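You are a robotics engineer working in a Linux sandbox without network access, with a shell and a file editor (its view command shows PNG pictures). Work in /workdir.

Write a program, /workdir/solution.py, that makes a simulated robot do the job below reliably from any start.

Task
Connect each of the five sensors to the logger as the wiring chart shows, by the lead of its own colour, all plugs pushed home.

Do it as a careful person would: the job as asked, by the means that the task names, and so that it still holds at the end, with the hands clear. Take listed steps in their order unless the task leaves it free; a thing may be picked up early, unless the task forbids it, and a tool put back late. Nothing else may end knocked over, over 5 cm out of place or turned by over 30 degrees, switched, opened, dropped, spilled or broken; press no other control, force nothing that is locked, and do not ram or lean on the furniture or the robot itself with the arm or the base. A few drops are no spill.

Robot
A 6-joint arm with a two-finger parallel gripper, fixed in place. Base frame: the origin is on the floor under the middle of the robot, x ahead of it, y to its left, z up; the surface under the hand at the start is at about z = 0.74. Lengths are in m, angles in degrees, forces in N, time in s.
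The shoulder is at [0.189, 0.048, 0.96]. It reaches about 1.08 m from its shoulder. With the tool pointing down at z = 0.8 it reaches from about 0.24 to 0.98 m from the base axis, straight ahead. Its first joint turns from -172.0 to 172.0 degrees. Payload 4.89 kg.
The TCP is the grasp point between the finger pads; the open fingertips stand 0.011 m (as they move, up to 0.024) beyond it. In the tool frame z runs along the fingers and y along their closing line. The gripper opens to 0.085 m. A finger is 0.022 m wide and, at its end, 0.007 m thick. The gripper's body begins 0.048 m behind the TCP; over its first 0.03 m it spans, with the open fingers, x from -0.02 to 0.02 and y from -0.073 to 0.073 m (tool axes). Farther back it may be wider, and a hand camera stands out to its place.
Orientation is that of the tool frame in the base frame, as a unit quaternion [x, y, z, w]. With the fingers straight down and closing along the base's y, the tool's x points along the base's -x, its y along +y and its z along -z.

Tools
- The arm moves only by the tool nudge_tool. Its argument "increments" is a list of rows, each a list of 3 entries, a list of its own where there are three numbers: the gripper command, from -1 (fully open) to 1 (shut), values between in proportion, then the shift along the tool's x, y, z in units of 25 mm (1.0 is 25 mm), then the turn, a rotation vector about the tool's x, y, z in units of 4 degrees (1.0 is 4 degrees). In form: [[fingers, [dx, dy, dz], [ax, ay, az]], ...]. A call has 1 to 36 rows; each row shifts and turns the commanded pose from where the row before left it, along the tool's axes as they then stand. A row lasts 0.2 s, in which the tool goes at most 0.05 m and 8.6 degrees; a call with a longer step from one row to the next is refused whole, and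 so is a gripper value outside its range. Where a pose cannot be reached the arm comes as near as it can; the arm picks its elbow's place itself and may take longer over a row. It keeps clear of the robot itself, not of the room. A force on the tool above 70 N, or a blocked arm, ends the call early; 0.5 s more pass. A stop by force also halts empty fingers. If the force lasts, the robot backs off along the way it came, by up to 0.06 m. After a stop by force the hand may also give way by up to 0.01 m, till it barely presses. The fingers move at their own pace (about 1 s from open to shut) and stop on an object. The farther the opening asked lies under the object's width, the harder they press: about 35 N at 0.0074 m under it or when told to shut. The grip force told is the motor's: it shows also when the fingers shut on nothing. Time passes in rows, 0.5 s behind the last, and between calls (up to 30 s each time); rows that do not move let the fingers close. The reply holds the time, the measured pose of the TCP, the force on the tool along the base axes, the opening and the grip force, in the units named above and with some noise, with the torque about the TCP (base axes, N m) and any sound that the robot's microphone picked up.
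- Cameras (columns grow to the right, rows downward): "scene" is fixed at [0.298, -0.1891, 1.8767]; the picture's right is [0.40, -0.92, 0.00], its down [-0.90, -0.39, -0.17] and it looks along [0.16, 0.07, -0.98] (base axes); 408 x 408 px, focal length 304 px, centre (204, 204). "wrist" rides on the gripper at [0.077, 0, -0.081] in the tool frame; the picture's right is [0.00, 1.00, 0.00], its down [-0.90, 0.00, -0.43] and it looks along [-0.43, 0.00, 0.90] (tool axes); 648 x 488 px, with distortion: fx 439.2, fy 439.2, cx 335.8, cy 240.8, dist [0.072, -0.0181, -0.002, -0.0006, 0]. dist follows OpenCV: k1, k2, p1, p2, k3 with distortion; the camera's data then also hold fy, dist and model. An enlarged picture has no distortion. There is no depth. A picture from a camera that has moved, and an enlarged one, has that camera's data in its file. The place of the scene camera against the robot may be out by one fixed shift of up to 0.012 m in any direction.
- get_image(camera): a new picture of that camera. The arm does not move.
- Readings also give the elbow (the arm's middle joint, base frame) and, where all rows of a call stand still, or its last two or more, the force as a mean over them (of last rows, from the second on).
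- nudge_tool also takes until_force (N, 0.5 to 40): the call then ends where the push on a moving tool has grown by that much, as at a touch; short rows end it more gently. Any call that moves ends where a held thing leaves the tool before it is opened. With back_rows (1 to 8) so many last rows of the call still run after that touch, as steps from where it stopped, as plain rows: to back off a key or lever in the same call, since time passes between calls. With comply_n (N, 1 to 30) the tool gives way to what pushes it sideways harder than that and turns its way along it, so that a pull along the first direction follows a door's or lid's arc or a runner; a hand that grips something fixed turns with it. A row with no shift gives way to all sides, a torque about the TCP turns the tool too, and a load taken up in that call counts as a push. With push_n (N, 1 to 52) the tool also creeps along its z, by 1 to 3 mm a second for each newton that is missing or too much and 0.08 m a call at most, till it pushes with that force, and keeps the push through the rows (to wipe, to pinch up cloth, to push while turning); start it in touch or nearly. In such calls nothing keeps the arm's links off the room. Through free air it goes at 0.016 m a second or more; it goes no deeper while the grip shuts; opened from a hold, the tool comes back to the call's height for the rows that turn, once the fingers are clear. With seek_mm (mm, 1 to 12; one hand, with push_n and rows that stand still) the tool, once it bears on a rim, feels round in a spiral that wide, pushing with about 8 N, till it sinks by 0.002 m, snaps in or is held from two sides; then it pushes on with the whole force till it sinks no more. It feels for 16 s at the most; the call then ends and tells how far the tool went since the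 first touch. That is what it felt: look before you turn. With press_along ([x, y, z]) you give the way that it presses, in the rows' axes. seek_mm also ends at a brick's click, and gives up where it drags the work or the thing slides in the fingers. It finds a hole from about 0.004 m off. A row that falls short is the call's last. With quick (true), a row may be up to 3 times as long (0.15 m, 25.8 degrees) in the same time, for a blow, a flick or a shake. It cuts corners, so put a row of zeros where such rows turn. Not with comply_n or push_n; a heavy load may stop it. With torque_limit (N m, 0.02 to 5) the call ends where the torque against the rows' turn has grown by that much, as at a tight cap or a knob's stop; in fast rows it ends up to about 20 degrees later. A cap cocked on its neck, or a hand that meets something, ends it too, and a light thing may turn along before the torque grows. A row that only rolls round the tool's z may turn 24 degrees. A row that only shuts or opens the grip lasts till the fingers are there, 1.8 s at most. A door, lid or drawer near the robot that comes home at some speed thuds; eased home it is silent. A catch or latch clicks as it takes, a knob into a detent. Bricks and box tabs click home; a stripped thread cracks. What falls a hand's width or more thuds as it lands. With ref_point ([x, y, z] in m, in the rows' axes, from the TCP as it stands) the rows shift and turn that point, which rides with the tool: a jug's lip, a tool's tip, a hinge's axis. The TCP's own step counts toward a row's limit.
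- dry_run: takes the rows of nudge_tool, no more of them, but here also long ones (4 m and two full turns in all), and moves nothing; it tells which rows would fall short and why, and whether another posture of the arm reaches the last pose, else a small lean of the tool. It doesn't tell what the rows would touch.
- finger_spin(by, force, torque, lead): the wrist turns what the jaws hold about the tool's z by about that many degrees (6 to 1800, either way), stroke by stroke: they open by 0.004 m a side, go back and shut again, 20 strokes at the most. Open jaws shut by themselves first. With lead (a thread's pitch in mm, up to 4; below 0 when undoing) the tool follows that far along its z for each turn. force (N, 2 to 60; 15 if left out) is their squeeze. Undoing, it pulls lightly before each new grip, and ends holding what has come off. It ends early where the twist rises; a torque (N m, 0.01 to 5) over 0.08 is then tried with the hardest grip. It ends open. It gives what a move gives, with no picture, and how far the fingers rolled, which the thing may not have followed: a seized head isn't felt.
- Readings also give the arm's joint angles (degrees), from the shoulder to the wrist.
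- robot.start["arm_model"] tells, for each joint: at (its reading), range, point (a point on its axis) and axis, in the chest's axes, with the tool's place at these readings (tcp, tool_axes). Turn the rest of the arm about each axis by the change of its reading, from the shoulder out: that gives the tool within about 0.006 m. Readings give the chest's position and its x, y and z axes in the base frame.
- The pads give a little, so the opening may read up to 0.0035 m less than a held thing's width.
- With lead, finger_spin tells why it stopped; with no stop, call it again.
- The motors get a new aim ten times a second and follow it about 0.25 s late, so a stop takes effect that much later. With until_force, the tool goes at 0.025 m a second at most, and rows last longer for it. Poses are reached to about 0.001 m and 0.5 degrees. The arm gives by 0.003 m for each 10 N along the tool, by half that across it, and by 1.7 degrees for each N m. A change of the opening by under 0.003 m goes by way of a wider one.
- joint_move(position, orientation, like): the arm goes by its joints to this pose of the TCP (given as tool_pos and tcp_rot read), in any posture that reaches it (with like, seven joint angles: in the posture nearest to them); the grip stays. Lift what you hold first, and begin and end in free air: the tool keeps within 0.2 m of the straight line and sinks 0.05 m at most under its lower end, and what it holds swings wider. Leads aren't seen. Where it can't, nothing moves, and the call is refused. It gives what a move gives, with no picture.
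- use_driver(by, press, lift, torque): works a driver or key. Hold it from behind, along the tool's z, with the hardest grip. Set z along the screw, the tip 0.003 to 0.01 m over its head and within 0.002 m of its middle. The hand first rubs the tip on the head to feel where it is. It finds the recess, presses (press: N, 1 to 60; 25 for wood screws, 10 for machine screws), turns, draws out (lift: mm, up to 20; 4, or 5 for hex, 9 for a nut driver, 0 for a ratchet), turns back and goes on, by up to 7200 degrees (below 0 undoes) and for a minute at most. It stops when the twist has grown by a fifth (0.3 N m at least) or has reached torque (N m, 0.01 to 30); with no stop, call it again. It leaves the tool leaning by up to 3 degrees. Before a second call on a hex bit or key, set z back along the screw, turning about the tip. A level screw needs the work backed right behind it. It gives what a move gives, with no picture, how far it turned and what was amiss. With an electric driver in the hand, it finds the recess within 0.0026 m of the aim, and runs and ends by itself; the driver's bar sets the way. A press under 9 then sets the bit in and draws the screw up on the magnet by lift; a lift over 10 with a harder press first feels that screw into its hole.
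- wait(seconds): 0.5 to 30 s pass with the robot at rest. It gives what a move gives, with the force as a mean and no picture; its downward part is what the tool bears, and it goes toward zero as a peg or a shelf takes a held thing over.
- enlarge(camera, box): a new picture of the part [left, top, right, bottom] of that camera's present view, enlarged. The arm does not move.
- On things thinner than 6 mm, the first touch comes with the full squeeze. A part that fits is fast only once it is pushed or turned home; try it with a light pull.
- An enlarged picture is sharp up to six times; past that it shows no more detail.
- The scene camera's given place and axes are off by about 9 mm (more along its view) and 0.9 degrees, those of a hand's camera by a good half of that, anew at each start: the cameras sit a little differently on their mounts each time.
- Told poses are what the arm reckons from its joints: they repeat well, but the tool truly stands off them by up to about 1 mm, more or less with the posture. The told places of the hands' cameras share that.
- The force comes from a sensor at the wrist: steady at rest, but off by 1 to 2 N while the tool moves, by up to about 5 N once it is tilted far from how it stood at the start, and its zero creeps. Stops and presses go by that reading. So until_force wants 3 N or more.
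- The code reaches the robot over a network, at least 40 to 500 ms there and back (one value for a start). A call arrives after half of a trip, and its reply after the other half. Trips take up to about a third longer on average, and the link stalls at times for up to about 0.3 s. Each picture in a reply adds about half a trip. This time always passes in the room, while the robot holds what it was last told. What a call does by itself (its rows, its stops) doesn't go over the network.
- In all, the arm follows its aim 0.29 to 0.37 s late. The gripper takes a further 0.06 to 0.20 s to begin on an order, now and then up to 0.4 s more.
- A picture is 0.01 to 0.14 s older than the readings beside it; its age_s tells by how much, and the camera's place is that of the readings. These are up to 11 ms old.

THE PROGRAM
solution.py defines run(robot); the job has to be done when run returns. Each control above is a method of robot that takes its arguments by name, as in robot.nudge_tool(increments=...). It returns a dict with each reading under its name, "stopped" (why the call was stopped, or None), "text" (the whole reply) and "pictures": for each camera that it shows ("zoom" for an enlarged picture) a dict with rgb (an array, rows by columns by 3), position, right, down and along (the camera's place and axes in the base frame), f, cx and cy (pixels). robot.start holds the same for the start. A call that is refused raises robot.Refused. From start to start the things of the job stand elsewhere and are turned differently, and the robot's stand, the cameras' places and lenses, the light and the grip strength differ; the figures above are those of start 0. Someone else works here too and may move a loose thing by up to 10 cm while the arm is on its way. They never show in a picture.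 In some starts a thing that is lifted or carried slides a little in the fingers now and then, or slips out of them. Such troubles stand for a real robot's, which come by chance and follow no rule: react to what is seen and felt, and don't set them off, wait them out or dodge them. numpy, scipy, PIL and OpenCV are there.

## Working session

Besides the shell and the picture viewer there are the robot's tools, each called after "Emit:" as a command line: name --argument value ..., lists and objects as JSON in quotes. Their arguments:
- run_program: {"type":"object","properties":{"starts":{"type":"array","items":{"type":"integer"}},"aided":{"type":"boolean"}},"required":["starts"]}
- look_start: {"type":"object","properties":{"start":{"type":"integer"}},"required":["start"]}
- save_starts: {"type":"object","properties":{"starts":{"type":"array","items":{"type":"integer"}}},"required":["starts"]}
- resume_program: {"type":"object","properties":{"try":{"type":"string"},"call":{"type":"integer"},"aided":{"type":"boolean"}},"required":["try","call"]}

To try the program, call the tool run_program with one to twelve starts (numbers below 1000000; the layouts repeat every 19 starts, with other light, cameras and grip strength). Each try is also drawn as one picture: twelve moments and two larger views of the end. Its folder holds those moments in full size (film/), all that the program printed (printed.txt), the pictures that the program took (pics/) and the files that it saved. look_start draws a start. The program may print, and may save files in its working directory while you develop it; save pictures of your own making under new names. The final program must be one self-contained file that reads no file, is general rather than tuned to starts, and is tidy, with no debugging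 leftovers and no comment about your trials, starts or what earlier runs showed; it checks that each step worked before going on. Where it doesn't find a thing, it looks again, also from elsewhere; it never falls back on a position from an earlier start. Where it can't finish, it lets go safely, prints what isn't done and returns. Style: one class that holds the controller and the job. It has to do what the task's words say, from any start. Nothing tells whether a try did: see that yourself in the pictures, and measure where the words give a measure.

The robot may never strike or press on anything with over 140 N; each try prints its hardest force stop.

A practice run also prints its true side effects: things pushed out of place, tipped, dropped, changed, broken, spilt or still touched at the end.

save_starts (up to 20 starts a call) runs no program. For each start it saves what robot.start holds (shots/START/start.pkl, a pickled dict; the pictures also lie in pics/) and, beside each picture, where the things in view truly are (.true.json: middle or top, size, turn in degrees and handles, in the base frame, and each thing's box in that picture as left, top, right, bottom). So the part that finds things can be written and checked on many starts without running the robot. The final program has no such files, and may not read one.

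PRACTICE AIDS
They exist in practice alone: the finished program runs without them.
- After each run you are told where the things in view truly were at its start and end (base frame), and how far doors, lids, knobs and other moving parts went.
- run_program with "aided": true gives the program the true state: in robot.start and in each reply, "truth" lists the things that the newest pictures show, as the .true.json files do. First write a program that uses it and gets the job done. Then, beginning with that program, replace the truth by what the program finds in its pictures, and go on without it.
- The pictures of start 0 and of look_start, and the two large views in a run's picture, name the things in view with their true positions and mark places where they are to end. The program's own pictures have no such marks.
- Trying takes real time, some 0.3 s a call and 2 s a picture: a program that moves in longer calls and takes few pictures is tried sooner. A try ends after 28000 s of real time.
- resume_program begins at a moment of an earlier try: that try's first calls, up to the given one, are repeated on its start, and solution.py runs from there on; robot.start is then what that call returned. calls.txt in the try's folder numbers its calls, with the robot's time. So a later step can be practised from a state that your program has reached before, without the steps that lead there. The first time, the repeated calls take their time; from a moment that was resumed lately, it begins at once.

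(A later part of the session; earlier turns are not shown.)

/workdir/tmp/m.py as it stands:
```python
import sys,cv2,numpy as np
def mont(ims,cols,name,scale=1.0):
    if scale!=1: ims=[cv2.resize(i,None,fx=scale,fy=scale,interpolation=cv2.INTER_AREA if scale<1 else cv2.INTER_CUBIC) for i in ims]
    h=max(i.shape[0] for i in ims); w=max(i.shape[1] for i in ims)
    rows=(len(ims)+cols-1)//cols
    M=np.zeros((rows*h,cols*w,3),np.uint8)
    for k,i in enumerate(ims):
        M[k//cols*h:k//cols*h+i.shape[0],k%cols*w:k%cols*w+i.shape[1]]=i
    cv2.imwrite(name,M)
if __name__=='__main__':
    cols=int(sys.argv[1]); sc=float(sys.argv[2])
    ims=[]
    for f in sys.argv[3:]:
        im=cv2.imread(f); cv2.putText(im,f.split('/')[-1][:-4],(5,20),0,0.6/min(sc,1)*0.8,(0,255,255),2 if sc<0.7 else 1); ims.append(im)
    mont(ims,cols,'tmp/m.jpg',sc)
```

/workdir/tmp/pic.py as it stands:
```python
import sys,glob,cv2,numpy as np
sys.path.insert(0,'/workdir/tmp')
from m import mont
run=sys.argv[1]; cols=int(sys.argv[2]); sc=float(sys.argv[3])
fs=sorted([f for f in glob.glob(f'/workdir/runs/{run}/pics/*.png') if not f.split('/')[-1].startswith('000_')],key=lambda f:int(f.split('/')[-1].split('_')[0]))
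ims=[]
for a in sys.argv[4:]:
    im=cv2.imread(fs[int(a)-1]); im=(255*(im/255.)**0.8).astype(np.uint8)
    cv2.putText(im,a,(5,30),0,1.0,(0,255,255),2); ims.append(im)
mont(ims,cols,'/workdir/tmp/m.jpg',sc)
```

View /workdir/tmp/m.jpg

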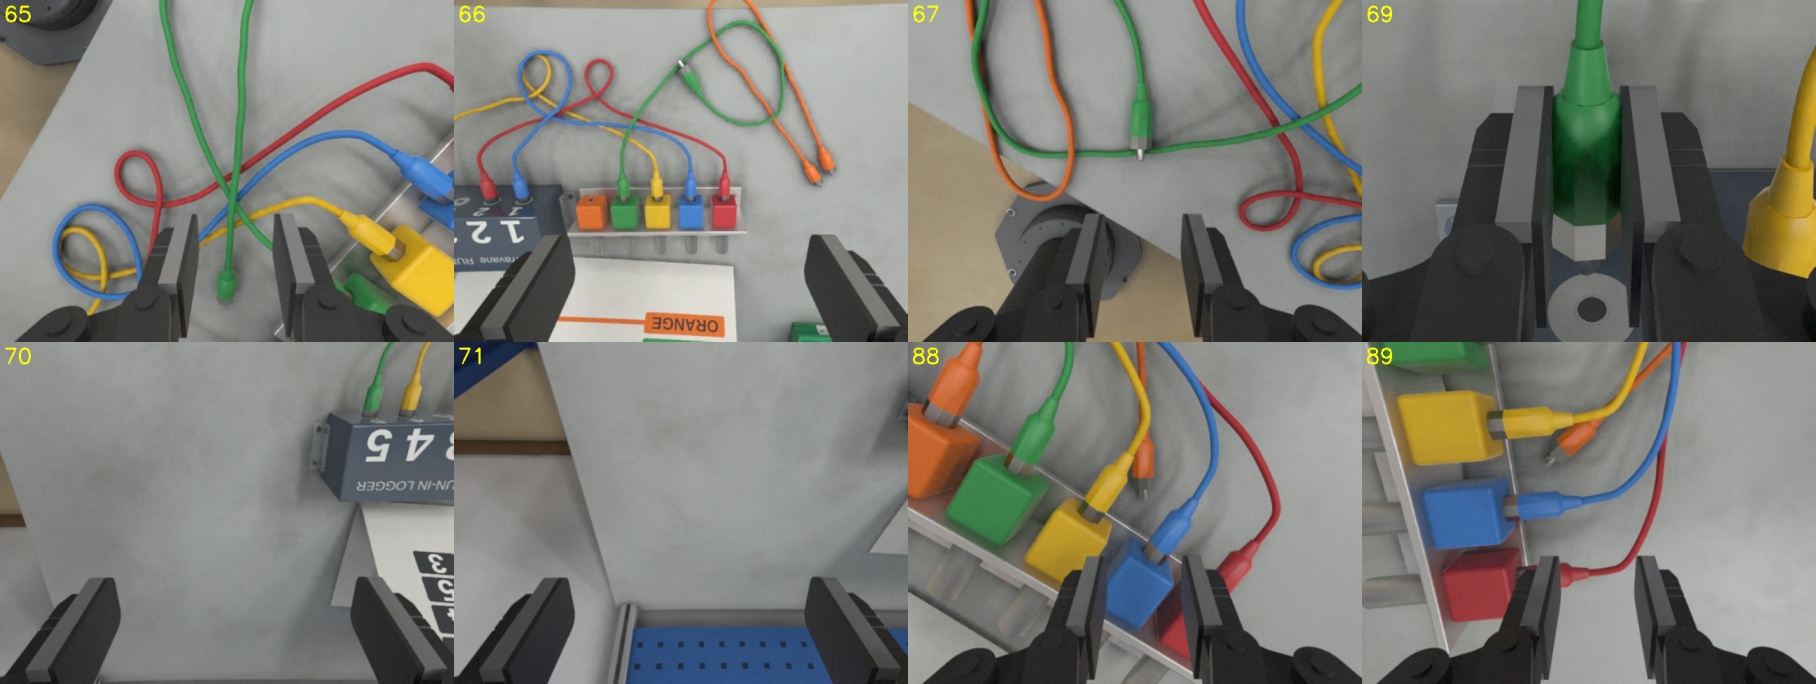

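```bash
cd /workdir/tmp; python3 dg.py ../runs/017_start40 | sed -n '10,15p' | cut -c1-160; awk '/#357 /,/#386 /' ../runs/017_start40/log.txt | cut -c1-130 | grep -v "^<" | tail -26;  python3 pic.py 017_start40 3 0.8 55 58 59 62 63 64
```

```text
#292 t658 blue p49(0.737,0.322)h33 grip c1.4 !! DROP at [-0.0943  0.236   0.1098] *thud* !! the lead slipped out of the fingers.
#312 t700 blue p52(0.596,0.201)h61 grip c1.3 IN
#340 t761 green p56(0.853,-0.537)h-15 LOOSEN p57 green body(0.854,-0.537) c1.9 lean26 MOVE (-0.125,0.000)
#358 t797 green p59(0.733,-0.540)h-26 grip c1.7 LAY (0.596,0.213) IN
#398 t892 green p64(0.635,-0.069)h-59 LOOSEN p65 green cable(0.573,0.036) c5.0 MOVE (-0.053,0.146)
#418 t938 green p67(0.544,0.074)h-148 grip c1.2 IN
    #364 nudge_tool 10 {until_force:4} t 809.3 [ 0.7327 -0.5403  0.7695] F [0.3 0.2 0.6] op 0.03 0.1 
    #365 nudge_tool 7 {until_force:4} t 811.5 [ 0.7327 -0.5404  0.7643] F [0.1 0.2 1.1] op 0.03 0.1 stopped in row 7: the force on
    #366 nudge_tool 2  t 812.7 [ 0.733  -0.5405  0.7652] F [-0.2  0.  -0.1] op 0.03 0 
    #367 nudge_tool 1  t 814.2 [ 0.7329 -0.5405  0.7653] F [ 0.01 -0.06  0.26] op 0.014 30.6 
    #368 nudge_tool 3 {until_force:4.5} t 816.6 [ 0.7325 -0.5402  0.8051] F [ 0.1  0.3 -0.8] op 0.014 30.5 
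    #369 enlarge pic60
> lay_out [] 
    #370 nudge_tool 6 {until_force:4.5} t 823.1 [ 0.7183 -0.5338  0.9179] F [-0.4  0.7 -0.7] op 0.014 30.7 
    #371 nudge_tool 6 {until_force:4.5} t 828.5 [ 0.7033 -0.5266  1.0311] F [-0.8  0.8 -0.7] op 0.014 31.1 
    #372 nudge_tool 6 {until_force:4.5} t 834 [ 0.6894 -0.5208  1.1445] F [-1.2  0.9 -0.9] op 0.014 30.6 
    #373 nudge_tool 6 {until_force:4.5} t 839.4 [ 0.6744 -0.5145  1.258 ] F [-1.5  1.1 -0.4] op 0.014 31 
    #374 nudge_tool 6 {until_force:4.5} t 844.8 [ 0.66   -0.5093  1.3705] F [-1.2  0.7 -0.4] op 0.014 31.1 
LAY (0.596,0.213)
    #375 nudge_tool 7  t 847 [ 0.5943 -0.4067  1.3704] F [-1.2  1.  -0.2] op 0.014 30.8 
    #376 nudge_tool 11  t 850.1 [ 0.5948 -0.2004  1.3706] F [-1.3  0.9 -2.2] op 0.014 31 
    #377 nudge_tool 11  t 853.3 [0.5953 0.0064 1.3706] F [-1.3  0.5 -2.8] op 0.014 31.2 
    #378 nudge_tool 11  t 856.3 [0.596  0.2125 1.3707] F [-1.9  0.  -2.2] op 0.014 30.8 
    #379 nudge_tool 8  t 858.8 [0.7213 0.2823 1.3713] F [-0.9 -0.3 -3.8] op 0.014 30.9 
    #380 nudge_tool 5  t 860.6 [0.7217 0.2822 1.2718] F [-1.1  0.2 -2.9] op 0.014 31.3 
    #381 nudge_tool 1  t 861.7 [0.7216 0.2822 1.2717] F [-1.05  0.6  -2.93] op 0.014 30.9 
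    #382 nudge_tool 11  t 864.8 [0.5969 0.2331 1.1194] F [-0.4  0.4 -1.9] op 0.014 30.8 
    #383 nudge_tool 10  t 867.6 [0.5963 0.1091 0.9801] F [-0.7  0.8 -1.7] op 0.014 31 
    #384 nudge_tool 10  t 870.5 [ 0.5965 -0.0152  0.8406] F [ 0.   0.6 -0.2] op 0.014 31.2 
    #385 nudge_tool 2  t 871.8 [ 0.6357 -0.015   0.8411] F [-0.2  0.1 -0.3] op 0.014 30.8 
> insert [{place=[ 0.6903 -0.0152  0.7891] heading=-0.1966}] 
    #386 nudge_tool 5  t 873.6 [ 0.6435 -0.0152  0.8074] F [0.41 0.12 0.21] op 0.014 30.3 
```

View /workdir/tmp/m.jpg

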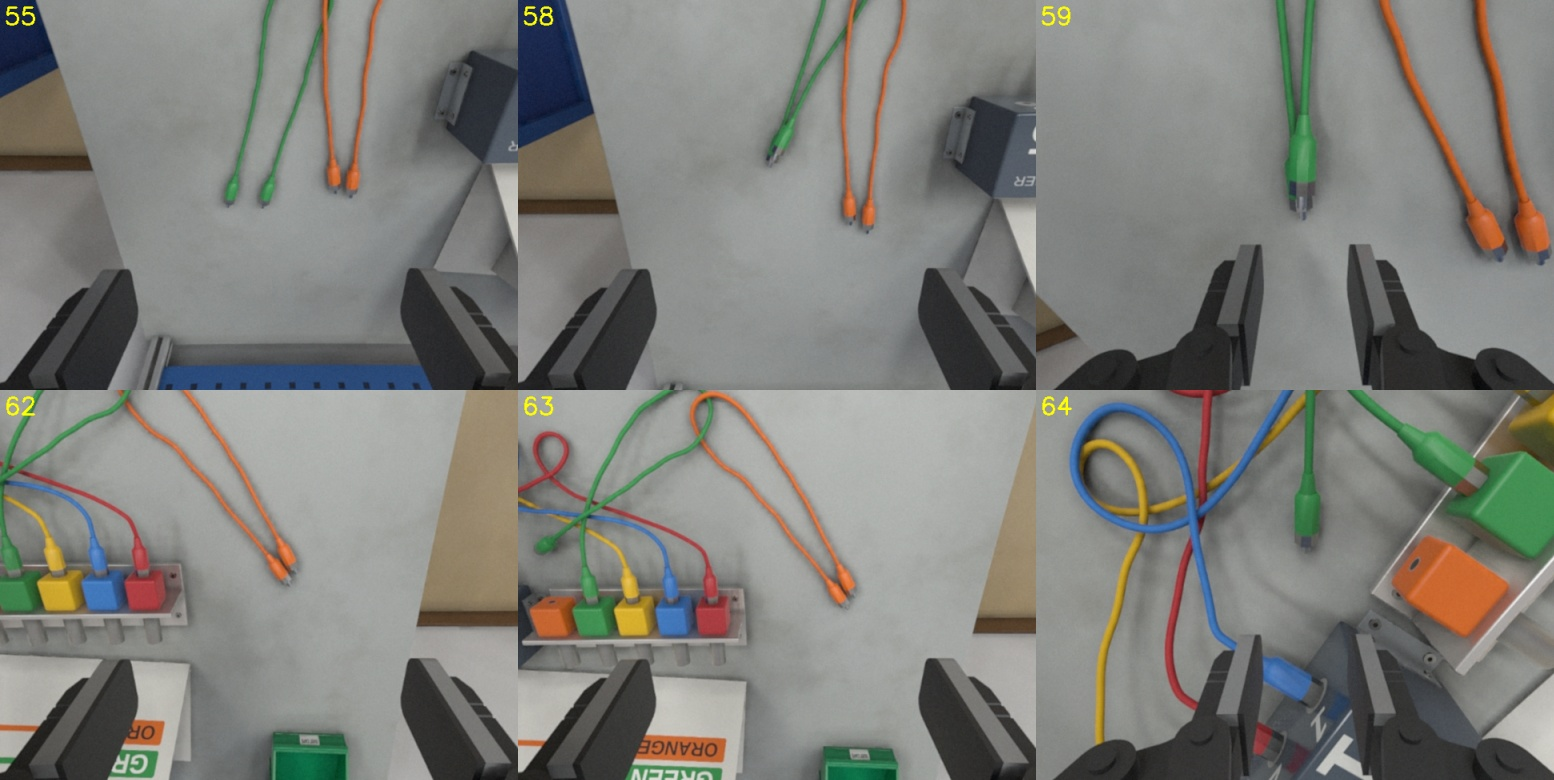

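```bash
cd /workdir/tmp; awk '/#213 /,/#229 /' ../runs/017_start45/log.txt | cut -c1-200 | grep -v "^< \(line_up\|press\)" | tail -24;  python3 pic.py 017_start45 4 0.7 37 40 41 42 43 44 46 62
```

```text
    #216 nudge_tool 4  t 456.3 [ 0.5049 -0.2733  0.8042] F [-0.74  0.39  0.13] op 0.0137 20.4 
    #217 nudge_tool 6  t 458.3 [ 0.5133 -0.2731  0.8039] F [-15.51   0.4    3.45] op 0.0137 20.9 
> seek [[1.     0.0037 0.    ]] 
    #218 nudge_tool 2 {push_n:16, seek_mm:5, press_along:[-0.9998, 0.001657, -0.02]} t 469 [ 0.5174 -0.2714  0.8058] F [-9.87 -0.59  0.78] op 0.0137 21.4 the tool went since the first touch: [0.0043, 
    #219 nudge_tool 5  t 470.8 [ 0.519  -0.2714  0.8062] F [-25.48  -0.86   4.22] op 0.0137 21 
    #220 nudge_tool 10  t 473.6 [ 0.4945 -0.2712  0.8055] F [-0.76  0.17  0.17] op 0.0137 21.2 
< insert  = False (0.4s)
> insert [{place=[ 0.5409 -0.2726  0.7882] heading=0.2095}] 
    #221 nudge_tool 3  t 474.9 [ 0.4926 -0.2726  0.8067] F [-0.61  0.34  0.02] op 0.0137 20.4 
    #222 enlarge pic41
< held_plug [] = [{place=[ 0.4907 -0.2724  0.7912] heading=0.4466 pitch=1.579 score=0.9258 offset=[-0.0019  0.0002 -0.0155] tilt=[0.2371 1.5787 0.    ]}, <view 41>] (0.4s)
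    #223 nudge_tool 4  t 477.1 [ 0.5036 -0.273   0.8037] F [-0.92  0.15 -0.11] op 0.0137 21.1 
    #224 nudge_tool 6  t 479.1 [ 0.5139 -0.2727  0.8038] F [-9.63  0.63  3.2 ] op 0.0137 21 
    #225 nudge_tool 5  t 480.9 [ 0.5203 -0.2725  0.8027] F [-25.49   0.58   4.65] op 0.0137 21 
    #226 nudge_tool 11  t 483.9 [ 0.4957 -0.2736  0.8033] F [-0.44  0.28  0.32] op 0.0137 20.9 
< insert  = False (0.4s)
> insert [{place=[ 0.5409 -0.2726  0.7882] heading=0.2095}] 
    #227 nudge_tool 3  t 485.3 [ 0.4938 -0.2733  0.8061] F [-0.45  0.34  0.12] op 0.0137 20.9 
    #228 enlarge pic42
< held_plug [] = [{place=[ 0.4894 -0.2731  0.7918] heading=0.1967 pitch=5.986 score=0.9259 offset=[-0.0044  0.0002 -0.0142] tilt=[-0.0129  5.9863  0.    ]}, <view 42>] (0.4s)
PRINT Trouble: the plug sits badly in the fingers.
> put_down [] 
MOVE (0.035,-0.197)
    #229 nudge_tool 2 {until_force:4.5} t 488.2 [ 0.4936 -0.2729  0.8438] F [-0.6  0.4 -0.3] op 0.0137 21.5 
```

View /workdir/tmp/m.jpg

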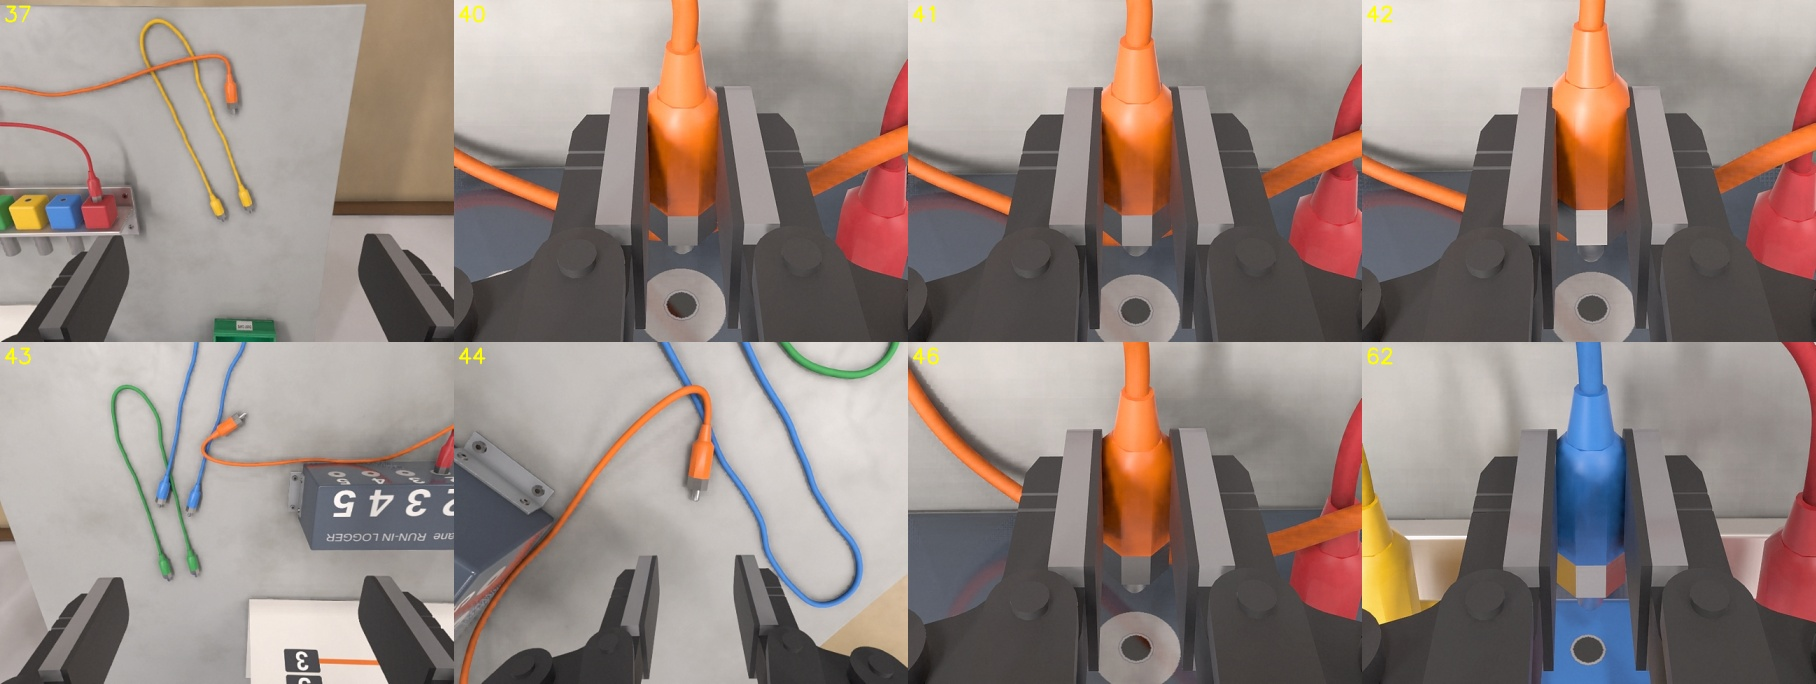

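```bash
cd /workdir && cat build.sh && wc src/*.py && cat src/p1_head.py
```

```text
#!/bin/bash
# build.sh main_xxx  -> dev build ; build.sh final -> clean file
cd /workdir
if [ "$1" = final ]; then cat src/p*.py src/z_run.py > solution.py; else cat src/p*.py src/devcfg.py src/dev.py src/$1.py > solution.py; fi
python3 -m py_compile solution.py && wc -l solution.py
   98   590  5241 src/dev.py
    3    62   638 src/devcfg.py
   14    57   534 src/main_all.py
   40   210  1743 src/main_ins.py
    8    33   330 src/main_setup.py
   15   106   868 src/main_survey.py
  297  1886 14333 src/p1_head.py
  254  1331 12884 src/p2_ctrl.py
  253  1766 16068 src/p3_setup.py
  179  1234 11339 src/p4_leads.py
  432  2789 25208 src/p5_hands.py
  133   698  6359 src/p6_job.py
    5    19   143 src/z_run.py
 1731 10781 95688 total
"""Connect five sensors to a logger, each by the lead of its own colour, as the wiring chart shows.

Everything is found with the wrist camera. Lengths are in metres, angles in degrees, forces in
newtons. A hand pose is the place of the TCP and (heading, pitch, roll): at zero the fingers point
down, close along y, and the camera looks from behind the hand toward +x.
"""
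import functools
import itertools
from types import SimpleNamespace

import cv2
import numpy as np
from scipy import ndimage, optimize
from scipy.spatial import ConvexHull, cKDTree
from scipy.spatial.transform import Rotation

UP = np.array([0.0, 0.0, 1.0])

COLOURS = ("red", "orange", "yellow", "green", "blue")
HUE_BANDS = ((-40, 8), (8, 30), (30, 68), (90, 170), (195, 245))
UNSEEN, BARE, OTHER = -2, -1, 5
MAP_STEP = 0.0015

# The plug, along its axis from the middle of its coloured body, where it is held.
PLUG_RADIUS, PIN_RADIUS, CABLE_RADIUS = 0.007, 0.0024, 0.0021
PLUG_COLLAR, PLUG_TIP, PIN_LENGTH = (0.012, 0.02), 0.03, 0.01
LEAD_LENGTH, LEAD_REACH, TRACE_STEP, HOME_FORCE = 0.53, 0.42, 0.008, 21.0
PLUG_PROFILE = ((-0.022, -0.012, -0.009, 0.02, 0.0201), (0.003, 0.0045, PLUG_RADIUS, PLUG_RADIUS, PIN_RADIUS))
COLLAR_RING = np.array([(across, min(0.0065, 0.0092 - abs(across))) for across in np.linspace(-0.0056, 0.0056, 12)])
PLUG_OUTLINE = np.array(  # place, radius and slope of the body, its shoulder, the boot and the cable
    [(place, 0.0066, 0) for place in (0.009, 0.004, -0.001, -0.006)]
    + [(-0.01, 0.0067, slope) for slope in (0.3, 0.5, 0.7, 0.85, 1.0)]
    + [(place, 0.0064 + 0.16 * place, 0.16) for place in (-0.017, -0.019, -0.021)]
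    + [(-0.022, 0.0029, 0.5), (-0.022, 0.0029, 0.8), (-0.025, 0.002, 0)])

# The devices, measured from the middle of their row of sockets: (back, left, up) from and to.
SOCKET_HEIGHT = 0.048
SENSOR_PITCH, PORT_PITCH = 0.044, 0.0396
LANE, ROW_END = -0.095, 0.31
SENSOR_SOLIDS = (((0.0, -0.104, -0.048), (0.034, 0.104, 0.016)),
                 ((0.034, -0.122, -0.048), (0.04, 0.122, 0.022)),
                 ((0.04, -0.096, -0.048), (0.09, 0.096, 0.008)),
                 ((0.004, -0.122, -0.048), (0.04, 0.122, -0.043)))
LOGGER_SOLIDS = (((0.0, -0.11, -0.048), (0.083, 0.11, 0.035)),
                 ((0.012, -0.128, -0.048), (0.07, 0.128, -0.044)))

# The chart: a leaning sheet. Places on it are (left, up) from the middle of its foot.
CHART_WIDTH, CHART_LENGTH, CHART_DEPTH, CHART_LEAN = 0.42, 0.3, 0.195, 28.0
CHART_ROWS = (0.226, 0.193, 0.160, 0.127, 0.094)
CHART_LABEL, CHART_BOX = (0.073, 0.190), (-0.160, -0.112)

DIGITS = (".+###..  .####+.  .#####.  ...###.  ######+",
          "#####..  ######+  ###+##+  ..+###.  ##++...",
          "#++##..  +#..+##  .+..+##  ..####.  ##+....",
          "..###..  ....##+  ...+##.  .##.##.  ######.",
          "..+##..  ...###.  ..####.  .#+.##.  ###+###",
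          "..+##..  .+##+..  ....+##  ##++##+  ....+##",
          "..+##..  .##+...  ##...##  #######  ++..+##",
          "++###++  #######  #######  ....##.  ######+",
          "#######  #######  .#####.  ....##.  .####+.")

OPEN, GRIP_OPENING, RELEASE_OPENING = 0.085, 0.03, 0.024
FINGER_THICKNESS, PLUG_DEPTH, GIVE = 0.007, 0.018, 0.00029
UPPER_ARM, FOREARM, WRIST_SIDE, WRIST_LINK, HAND_LENGTH = 0.425, 0.392, 0.133, 0.1, 0.242


class Trouble(Exception):
    """A step did not work as planned."""


def unit(vector):
    return vector / (np.linalg.norm(vector, axis=-1, keepdims=True) + 1e-12)


def length(vector):
    """The length of vectors as seen from above."""
    return np.linalg.norm(vector[..., :2], axis=-1)


def wrap(angle):
    return (angle + 180.0) % 360.0 - 180.0


def heading_of(vector):
    return float(np.degrees(np.arctan2(vector[1], vector[0])))


def turn(heading, pitch=0.0, roll=0.0):
    """Axes (forward, left, up) as columns; a positive pitch raises the forward axis."""
    return Rotation.from_euler("ZYX", [heading, -pitch, roll], degrees=True).as_matrix()


def tool_axes(angles):
    return turn(*angles) * [-1.0, 1.0, -1.0]


def corners(low, high):
    return np.array(list(itertools.product(*zip(low, high))), float)


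def disc(radius):
    size = 2 * int(round(radius)) + 1
    return cv2.getStructuringElement(cv2.MORPH_ELLIPSE, (size, size))


def solid(points):
    """A convex body: its corners and the planes that bound it."""
    return SimpleNamespace(points=points, planes=np.unique(ConvexHull(points).equations.round(6), axis=0))


def distance_to(solids, points):
    """Distance of each point from the nearest body; it errs on the short side."""
    gaps = [(points @ body.planes[:, :3].T + body.planes[:, 3]).max(-1) for body in solids]
    return np.min(gaps, axis=0) if gaps else np.ones(points.shape[:-1])


def project(view, points):
    """Pixel (column, row) of points in the base frame; far outside for what is not in sight."""
    local = (np.asarray(points) - view.eye) @ view.axes
    depth = np.maximum(local[..., 2], 1e-4)
    x, y = local[..., 0] / depth, local[..., 1] / depth
    k1, k2, p1, p2 = view.dist[:4]
    r2 = x * x + y * y
    bend = np.minimum(r2, 1.2)
    gain = 1 + k1 * bend + k2 * bend * bend
    near = r2 < 1.2
    u = view.lens[0, 0] * (x * gain + near * (2 * p1 * x * y + p2 * (r2 + 2 * x * x)))
    v = view.lens[1, 1] * (y * gain + near * (p1 * (r2 + 2 * y * y) + 2 * p2 * x * y))
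    return np.clip(np.stack([u + view.lens[0, 2], v + view.lens[1, 2]], -1), -2e4, 2e4)


def sample(image, pixels, smooth=True):
    """The image at an array of pixels, zero outside it."""
    grid = pixels.astype(np.float32).reshape(-1, pixels.shape[-2], 2)
    values = cv2.remap(image, grid, None, cv2.INTER_LINEAR if smooth else cv2.INTER_NEAREST)
    return values.reshape(pixels.shape[:-1] + image.shape[2:])


def plane_grid(centre, row_axis, column_axis, half_height, half_width, step):
    rows = np.arange(-round(half_height / step), round(half_height / step) + 1) * step
    columns = np.arange(-round(half_width / step), round(half_width / step) + 1) * step
    return centre + rows[:, None, None] * row_axis + columns[None, :, None] * column_axis


def hue_and_strength(rgb):
    """Hue, and a saturation that fades where the picture is too dark to tell."""
    hue, saturation, value = cv2.split(cv2.cvtColor(rgb, cv2.COLOR_RGB2HSV))
    return (hue + 60) % 360 - 60, saturation * np.minimum(value / 0.13, 1)


def colour_labels(rgb, least=0.42):
    """Index into COLOURS for each pixel of a white-balanced image, BARE where it has none of them."""
    hue, strength = hue_and_strength(rgb)
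    labels = np.full(hue.shape, BARE, np.int8)
    for index, (low, high) in enumerate(HUE_BANDS):
        labels[(strength > least) & (hue >= low) & (hue < high)] = index
    return labels


def tint(rgb, colour):
    """For each pixel, how surely it shows this colour (0 to 1), then the logarithms of its own."""
    rgb = cv2.GaussianBlur(rgb, (0, 0), 0.7)
    hue, strength = hue_and_strength(rgb)
    low, high = HUE_BANDS[COLOURS.index(colour)]
    sure = np.clip(np.minimum(hue - low, high - hue) / 6 + 0.5, 0, 1) * np.clip((strength - 0.2) / 0.4, 0, 1)
    return np.dstack([sure, np.log(rgb + 0.08)])


def direction(heading, pitch=0.0):
    heading, pitch = np.radians(np.broadcast_arrays(heading, pitch))
    return np.stack([np.cos(pitch) * np.cos(heading), np.cos(pitch) * np.sin(heading), np.sin(pitch)], -1)


def plug_outline(eye, poses):
    """Points on the outline of plugs at (x, y, z, heading, pitch) and on their collars, with normals."""
    middle, axis = poses[:, None, :3], direction(poses[:, 3], poses[:, 4])[:, None]
    sight = unit(eye - middle)
    side = unit(np.cross(axis, sight))
    near = np.cross(side, axis)
    slant = np.sum(sight * axis, -1, keepdims=True) / np.sum(sight * near, -1, keepdims=True)
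    place, radius, slope = np.vstack([PLUG_OUTLINE] * 2).T[..., None]
    sine = np.clip(slope * slant, -0.85, 0.85)
    flank = np.repeat([1, -1], len(PLUG_OUTLINE))[:, None] * np.sqrt(1 - sine ** 2) * side + sine * near
    ring = COLLAR_RING[:, :1] * side + COLLAR_RING[:, 1:] * near
    points = [place * axis + radius * flank] + [end * axis + ring for end in PLUG_COLLAR]
    normals = [unit(flank - slope * axis)] + [np.broadcast_to(np.cross(sight, side), ring.shape)] * 2
    return middle + np.concatenate(points, 1), np.concatenate(normals, 1)


def plug_scores(view, tinted, poses, margin):
    """For each pose, how well the colour ends or changes its shade at the outline, and how sharp the collar is."""
    points, normals = plug_outline(view.eye, poses)
    inner, outer = project(view, points - margin * normals), project(view, points + margin * normals)
    seen = sample(view.open, inner, False) * sample(view.open, outer, False)
    inside, outside = sample(tinted, inner), sample(tinted, outer)
    edge = np.tanh(np.linalg.norm((inside - outside)[..., 1:], axis=-1) / 0.4)
    step = inside[..., 0] - outside[..., 0] + 0.6 * edge * np.minimum(inside[..., 0], outside[..., 0]) ** 2
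    step[:, -len(COLLAR_RING):] = edge[:, -len(COLLAR_RING):]
    return np.sum(step * seen, 1) / np.maximum(seen.sum(1), 0.72 * seen.shape[1])


def fit_plug(view, tinted, guess, spread):
    """The plug that lies best on the picture; `spread` is its play (along, across, up, heading, pitch)."""
    random = np.random.default_rng(0)
    frame = np.eye(5)
    frame[:3, :3] = turn(guess[3]).T
    pixel = np.linalg.norm(guess[:3] - view.eye) / view.lens[0, 0]
    best, scatter = np.zeros(5), np.eye(5)
    for margin in np.geomspace(max(0.0012, 2.5 * pixel), max(0.00025, 1.6 * pixel), 12):
        soft = cv2.GaussianBlur(tinted, (0, 0), 0.6 * margin / pixel)
        tries = random.multivariate_normal(best, scatter, 500)
        scores = plug_scores(view, soft, guess + tries * spread @ frame, margin) - 0.004 * np.sum(tries ** 2, 1)
        leaders = tries[np.argsort(scores)[-50:]]
        best, scatter = leaders.mean(0), 2.2 * np.cov(leaders.T) + 1e-4 * np.eye(5)
    pose = guess + best * spread @ frame
    score = plug_scores(view, tinted, pose[None], max(0.0012, 1.8 * pixel))[0]
    return SimpleNamespace(place=pose[:3], heading=wrap(pose[3]), pitch=pose[4], score=score, fine=scores.max())


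def plug_footprint(plug):
    """Points on the rim and on the axis of a plug, as seen from above."""
    along = np.linspace(PLUG_PROFILE[0][0], PLUG_TIP, 53)
    lines = [np.column_stack([along, side * np.interp(along, *PLUG_PROFILE), 0 * along]) for side in (-1, 0, 1)]
    return plug.place + np.vstack(lines) @ turn(plug.heading).T


def room_beside(place, heading, points, blind=0.0):
    """The free way to the left and right of a place, over the fingers' width; `blind` hides points near the axis."""
    along, across, _ = ((points - place) @ turn(heading)).T
    across = across[(np.abs(along) < 0.0125) & (np.abs(across) >= blind)]
    return np.array([across[across >= 0].min(initial=1.0), -across[across < 0].max(initial=-1.0)])


def without_specks(mask, least):
    _, parts, stats, _ = cv2.connectedComponentsWithStats(mask.astype(np.uint8))
    return (parts > 0) & (stats[parts, cv2.CC_STAT_AREA] >= least)


def bridged(mask, reach):
    """A mask of lines with their gaps, up to `reach` pixels long, filled in."""
    filled = mask.copy()
    for heading in range(0, 180, 15):
        ends = np.rint(reach / 2 * (1 + np.outer([-1, 1], direction(heading)[:2]))).astype(int).tolist()
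        line = cv2.line(np.zeros((reach + 1, reach + 1), np.uint8), *ends, 1)
        filled |= cv2.morphologyEx(mask.astype(np.uint8), cv2.MORPH_CLOSE, line) > 0
    return filled


def read_digits(patches):
    """The numbers 1 to 5 shown, once each, by five upright patches of light print on dark."""
    ink = np.array([[{"#": 1.0, "+": 0.5, ".": 0.0}[c] for c in row.replace(" ", "")] for row in DIGITS])
    shapes = [unit((shape - shape.mean()).ravel()) for shape in np.hsplit(ink, 5)]
    match = np.zeros((5, 5))
    for index, patch in enumerate(patches):
        level = (np.percentile(patch, 25) + np.percentile(patch, 96)) / 2
        count, parts, stats, middles = cv2.connectedComponentsWithStats((patch > level).astype(np.uint8))
        if count < 2:
            continue
        off_centre = np.linalg.norm(middles[1:] / patch.shape[::-1] - 0.5, axis=1)
        best = 1 + np.argmax(stats[1:, 4] * np.exp(-(off_centre / 0.25) ** 2))
        x, y, width, height, _ = stats[best]
        glyph = (parts[y:y + height, x:x + width] == best).astype(np.float32)
        glyph = cv2.resize(glyph, (7, 9), interpolation=cv2.INTER_AREA)
        match[index] = [unit((glyph - glyph.mean()).ravel()) @ shape for shape in shapes]
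    rows, numbers = optimize.linear_sum_assignment(-match)
    if np.sum((match.argmax(1) == numbers) & (match[rows, numbers] > 0.6)) < 4:
        return None
    return [int(number) + 1 for number in numbers]


def fingertip(opening):
    """How far the fingertips stand beyond the TCP."""
    return np.sqrt(0.057 ** 2 - (opening / 2 - 0.006) ** 2) - 0.033


def finger_blocks(opening):
    """The corners of the blocks that make up the two fingers, in the tool frame."""
    gap, tip = opening / 2, fingertip(opening)
    blocks = [corners((-0.011, gap, tip - 0.038), (0.011, gap + 0.007, tip)),
              corners((-0.008, gap, tip - 0.04), (0.008, gap + 0.014, tip - 0.007)),
              np.vstack([corners((-0.014, gap, tip - 0.05), (0.014, gap + 0.034, tip - 0.035)),
                         corners((-0.019, 0.01, -0.09), (0.019, 0.069, -0.06))])]
    return blocks + [block * [1, -1, 1] for block in blocks]


@functools.lru_cache(maxsize=None)
def hand_points(opening):
    """Points on the outside of the gripper, in the tool frame."""
    edges = [np.linspace(a, b, 4) for block in finger_blocks(opening)
             for a, b in itertools.combinations(block[ConvexHull(block).vertices], 2)
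             if np.count_nonzero(a - b) == 1 or a[0] * b[0] > 0 > (a[2] + 0.055) * (b[2] + 0.055)]
    around = np.radians(np.arange(0, 360, 45))
    rings = [np.column_stack([0.04 * np.cos(around), 0.04 * np.sin(around), np.full(8, z)])
             for z in (-0.1, -0.14, -0.18)]
    links = corners((-0.018, -0.02, -0.03), (0.018, 0.02, -0.019))
    points = np.vstack(edges + rings + [links, corners((-0.055, -0.015, -0.125), (-0.03, 0.015, -0.085))])
    return np.unique(points.round(4), axis=0)
```

```bash
cd /workdir && cat src/p2_ctrl.py
```

```text
class Wiring:
    """The controller and the job."""

    def __init__(self, robot):
        self.robot = robot
        self.reading = robot.start
        self.opening = OPEN
        self.angles = np.zeros(3)
        self.take_measured_pose()
        first_joint = np.array(robot.start["arm_model"]["point"][0])
        self.shoulder = np.array(robot.start["chest position"]) + first_joint
        self.wide = robot.start["pictures"]["wrist"]
        self.told_eye = (self.wide["position"] - self.aim) @ self.aim_axes
        self.told_axes = self.aim_axes.T @ np.column_stack([self.wide[k] for k in ("right", "down", "along")])
        self.wide_spot = self.aim + self.aim_axes @ [-0.008, 0, PLUG_DEPTH]
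        self.mount = np.zeros(6)
        self.white = None
        self.table = 0.74
        self.devices = []
        self.sockets = {}
        self.chart = None
        self.ports = {}
        self.seated = {}
        self.grid = self.map = None
        self.plugs = []
        self.lumps = self.cables = self.cable_colours = self.raised = None
        self.expected = {}
        self.phantoms = []
        self.tried = []
        self.tugs = dict.fromkeys(COLOURS, 0)
        self.snags = dict.fromkeys(COLOURS, 0)
        self.hold = None
        self.aim_errors = [np.zeros(3)]
        self.sounds = ""

    # ---------------------------------------------------------------- moving

    def call(self, control, **arguments):
        """Use one of the robot's controls, and note what was heard meanwhile."""
        try:
            reply = control(**arguments)
        except self.robot.Refused as refusal:
            raise Trouble(f"the robot refused: {refusal}") from refusal
        self.sounds += str(reply.get("heard") or "")
        return reply

    def nudge(self, rows, **options):
        self.reading = self.call(self.robot.nudge_tool, increments=rows, **options)

    def measured_pose(self):
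        return np.array(self.reading["tool_pos"]), Rotation.from_quat(self.reading["tcp_rot"]).as_matrix()

    def take_measured_pose(self):
        """Take the pose that the arm reports as the one it was told to hold."""
        self.aim, self.aim_axes = self.measured_pose()
        heading, pitch, roll = Rotation.from_matrix(self.aim_axes * [-1, 1, -1]).as_euler("ZYX", degrees=True)
        self.angles = np.array([self.angles[0] + wrap(heading - self.angles[0]), -pitch, roll])

    def force(self):
        return np.array(self.reading.get("mean force", self.reading["force"]))

    def row(self, shift=(0, 0, 0), spin=(0, 0, 0)):
        fingers = float(np.clip(1 - 2 * self.opening / OPEN, -1, 1))
        return [fingers, [float(s) / 0.025 for s in shift], [float(a) / 4 for a in spin]]

    def follow(self, poses, speed=0.24, rest=1, pressing=False, **options):
        """Move in straight lines through (place, angles) poses; tell whether the last was reached."""
        rows, marks = [], []
        place, axes, angles = self.aim, self.aim_axes, self.angles
        for goal, goal_angles in poses:
            count = max(1, int(np.ceil(np.linalg.norm(goal - place) / (0.2 * speed))),
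                        int(np.ceil(np.linalg.norm(goal_angles - angles) / 7.0)))
            for step, step_angles in zip(np.linspace(place, goal, count + 1)[1:],
                                         np.linspace(angles, goal_angles, count + 1)[1:]):
                step_axes = tool_axes(step_angles)
                spin = Rotation.from_matrix(axes.T @ step_axes).as_rotvec(degrees=True)
                rows.append(self.row((step - place) @ axes, spin))
                place, axes, angles = step, step_axes, step_angles
                marks.append((place, axes, angles))
        rows += [self.row()] * rest
        marks += marks[-1:] * rest
        for first in range(0, len(rows), 36):
            self.nudge(rows[first:first + 36], **options)
            self.aim, self.aim_axes, self.angles = marks[first:first + 36][-1]
            place, axes = self.measured_pose()
            twist = Rotation.from_matrix(axes.T @ self.aim_axes).magnitude()
            if self.reading["stopped"] or np.linalg.norm(place - self.aim) > 0.012 * (1 + pressing) or twist > 0.06:
                self.take_measured_pose()
                return False
        if not pressing and np.linalg.norm(self.force()) < 3:
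            self.aim = self.aim + 0.4 * (place - self.aim)
            self.aim_axes = self.aim_axes @ Rotation.from_rotvec(
                0.4 * Rotation.from_matrix(self.aim_axes.T @ axes).as_rotvec()).as_matrix()
        return True

    def shift(self, by, **options):
        return self.follow([(self.aim + by, self.angles)], **options)

    def set_opening(self, opening):
        self.opening = opening
        self.nudge([self.row()])

    def bearing(self, place):
        """The angle of the first joint with the hand pointing down over this place."""
        offset = (place - self.shoulder)[:2]
        return heading_of(offset) - np.degrees(np.arcsin(min(1.0, WRIST_SIDE / np.linalg.norm(offset))))

    def within_wrist_range(self, place, heading):
        """The same heading, or the nearest that the last joint allows."""
        bearing = self.bearing(place)
        return bearing + float(np.clip(wrap(heading - bearing), -168, 168))

    def arm_spheres(self, place, axes):
        """Centres of the wrist and forearm, or None where the pose is out of reach."""
        wrist = place - HAND_LENGTH * axes[:, 2]
        if length(wrist - self.shoulder) < 0.25:
            return None
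        side = turn(self.bearing(wrist))[:, 1]
        inner = wrist - WRIST_LINK * unit(np.cross(axes[:, 2], side))
        elbow_side = inner - WRIST_SIDE * side
        span = np.linalg.norm(elbow_side - self.shoulder)
        if not 0.2 < span < UPPER_ARM + FOREARM - 0.012:
            return None
        return np.array([wrist, inner, elbow_side, elbow_side + 0.12 * (self.shoulder - elbow_side) / span])

    def obstacles(self):
        things = self.devices + [self.chart] * bool(self.chart)
        return [body for thing in things for body in thing.solids] + list(self.seated.values())

    def clearance(self, place, angles, opening):
        """The least gap between hand or arm and the things that stand on the table; -1 out of reach."""
        axes = tool_axes(angles)
        arm = self.arm_spheres(place, axes)
        if arm is None or abs(angles[0] - self.bearing(place)) > 171:
            return -1.0
        housing = self.told_eye + corners((-0.014, -0.017, -0.04), (0.021, 0.017, 0.0))
        hand = place + np.vstack([hand_points(round(opening, 3)), housing]) @ axes.T
        bodies = self.obstacles()
        return min(distance_to(bodies, hand).min(), distance_to(bodies, arm).min() - 0.065)

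    def way_is_free(self, poses, margin=0.015):
        """Whether the straight lines through the poses keep clear; the two ends may be tighter."""
        opening = max(self.opening, self.reading["opening"])
        steps = [np.r_[self.aim, self.angles]]
        for place, angles in poses:
            goal = np.r_[place, angles]
            count = int(max(np.linalg.norm((goal - steps[-1])[:3]) / 0.025, np.abs(goal - steps[-1])[3:].max() / 10))
            steps += list(np.linspace(steps[-1], goal, count + 2)[1:])
        ends = min(self.clearance(step[:3], step[3:], opening) for step in (steps[0], steps[-1]))
        least = min(margin, max(ends - 0.002, -0.5))
        return all(self.clearance(step[:3], step[3:], opening) >= least for step in steps[1:-1])

    def way_to(self, place, angles):
        """A way to a pose through free air, above the leads and clear of what stands on the table; or None."""
        goal = (np.asarray(place, float), np.asarray(angles, float))

        def over(pose, height, inward):
            offset = (pose[0] - self.shoulder) * [1, 1, 0]
            spot = pose[0] - inward * unit(offset) * (np.linalg.norm(offset) > 0.6)
            return np.r_[spot[:2], max(spot[2], self.table + height)], pose[1]

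        def middle(height):
            offsets = (np.array([self.aim, goal[0]]) - self.shoulder) * [1, 1, 0]
            spot = self.shoulder + 0.45 * unit(unit(offsets).sum(0))
            return np.r_[spot[:2], self.table + height], (self.angles + goal[1]) / 2

        here = (self.aim, self.angles)
        ways = [[over(here, 0.1, 0), over(here, height, inward)] + [middle(height)] * detour
                + [over(goal, height, inward), over(goal, 0.1, 0), goal]
                for detour in (0, 1) for inward in (0, 0.08, 0.2) for height in (0.1, 0.15, 0.22, 0.32)]
        for margin, way in itertools.product((0.015, 0.01), ways):
            way = [pose for pose, before in zip(way, [here] + way)
                   if np.abs(np.r_[pose] - np.r_[before]).max() > 1e-6] or [goal]
            if self.way_is_free(way, margin):
                return way
        return None

    def travel(self, place, angles):
        way = self.way_to(place, angles)
        if way is None:
            raise Trouble("there is no free way for the arm")
        if not self.follow(way, rest=2):
            self.shift(0.02 * UP)
            raise Trouble("the arm stopped short of its goal")

    # ---------------------------------------------------------------- looking

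    def look(self, box=None):
        """A new picture of the wrist camera, or of a part of its view, enlarged."""
        if box is None:
            picture = self.call(self.robot.get_image, camera="wrist")["pictures"]["wrist"]
        else:
            picture = self.call(self.robot.enlarge, camera="wrist", box=[int(b) for b in box])["pictures"]["zoom"]
        rgb = picture["rgb"].astype(np.float32) / 255
        if self.white is None:
            grey = rgb[(rgb.min(2) > 0.7 * rgb.max(2)) & (rgb.max(2) > 0.3)]
            self.white = np.median(grey / grey.mean(1, keepdims=True), 0) if len(grey) else np.ones(3, np.float32)
        view = self.camera(picture)
        view.rgb = rgb / self.white
        view.tool, view.tool_axes = self.measured_pose()
        view.clear = np.full(rgb.shape[:2], 1, np.uint8)
        for block in finger_blocks(self.reading["opening"]):
            outline = project(view, view.tool + block @ view.tool_axes.T).astype(np.int32)
            cv2.fillConvexPoly(view.clear, cv2.convexHull(outline), 0)
        view.clear = cv2.erode(view.clear, disc(4 if self.mount.any() else 20))
        view.open = np.ones_like(view.clear)
        return view

    def camera(self, picture):
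        view = SimpleNamespace(
            told_eye=np.array(picture["position"]),
            told_axes=Rotation.from_matrix(np.column_stack([picture[k] for k in ("right", "down", "along")])).as_matrix(),
            lens=np.array([[picture["f"], 0, picture["cx"] - 0.5],
                           [0, picture.get("fy", picture["f"]), picture["cy"] - 0.5], [0, 0, 1]]),
            dist=np.array(picture.get("dist", np.zeros(5)), float))
        return self.mounted(view, self.mount)

    @staticmethod
    def mounted(view, mount):
        """Correct the told place and axes of the camera for the way it really sits."""
        view.eye = view.told_eye + view.told_axes @ mount[:3]
        view.axes = view.told_axes @ Rotation.from_rotvec(mount[3:]).as_matrix()
        return view

    def viewpoint(self, target, distance, angles, drop=0.0):
        """The TCP's place that shows the target from this far, `drop` degrees below the picture's middle."""
        sight = self.told_axes @ [0, np.sin(np.radians(drop)), np.cos(np.radians(drop))]
        return target - tool_axes(angles) @ (self.told_eye + distance * sight)

    def look_at(self, target, distance, angles, drop=0.0):
        """Look at the target with open fingers, from the nearest pose to the one asked that is free."""
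        for farther, lean in itertools.product((0, 0.04, -0.04, 0.09), (0, -8, 8, -16, 16, 28)):
            leaning = np.add(angles, [0, lean, 0])
            place = self.viewpoint(target, distance + farther, leaning, drop)
            leaning[0] = self.within_wrist_range(place, leaning[0])
            free = place[2] > self.table + 0.11 and self.clearance(place, leaning, OPEN) > 0.03
            if free and self.way_to(place, leaning):
                if self.clearance(self.aim, self.angles, OPEN) > 0.01 and self.aim[2] > self.table + 0.07:
                    self.opening = OPEN
                self.travel(place, leaning)
                if self.reading["opening"] < OPEN - 0.005:
                    self.set_opening(OPEN)
                return self.look()
        raise Trouble("there is no free place to look from")

    def views_from(self, wishes):
        """The views that can be had, one for each (target, distance, angles, drop)."""
        for wish in wishes:
            try:
                yield self.look_at(*wish)
            except Trouble:
                continue
```

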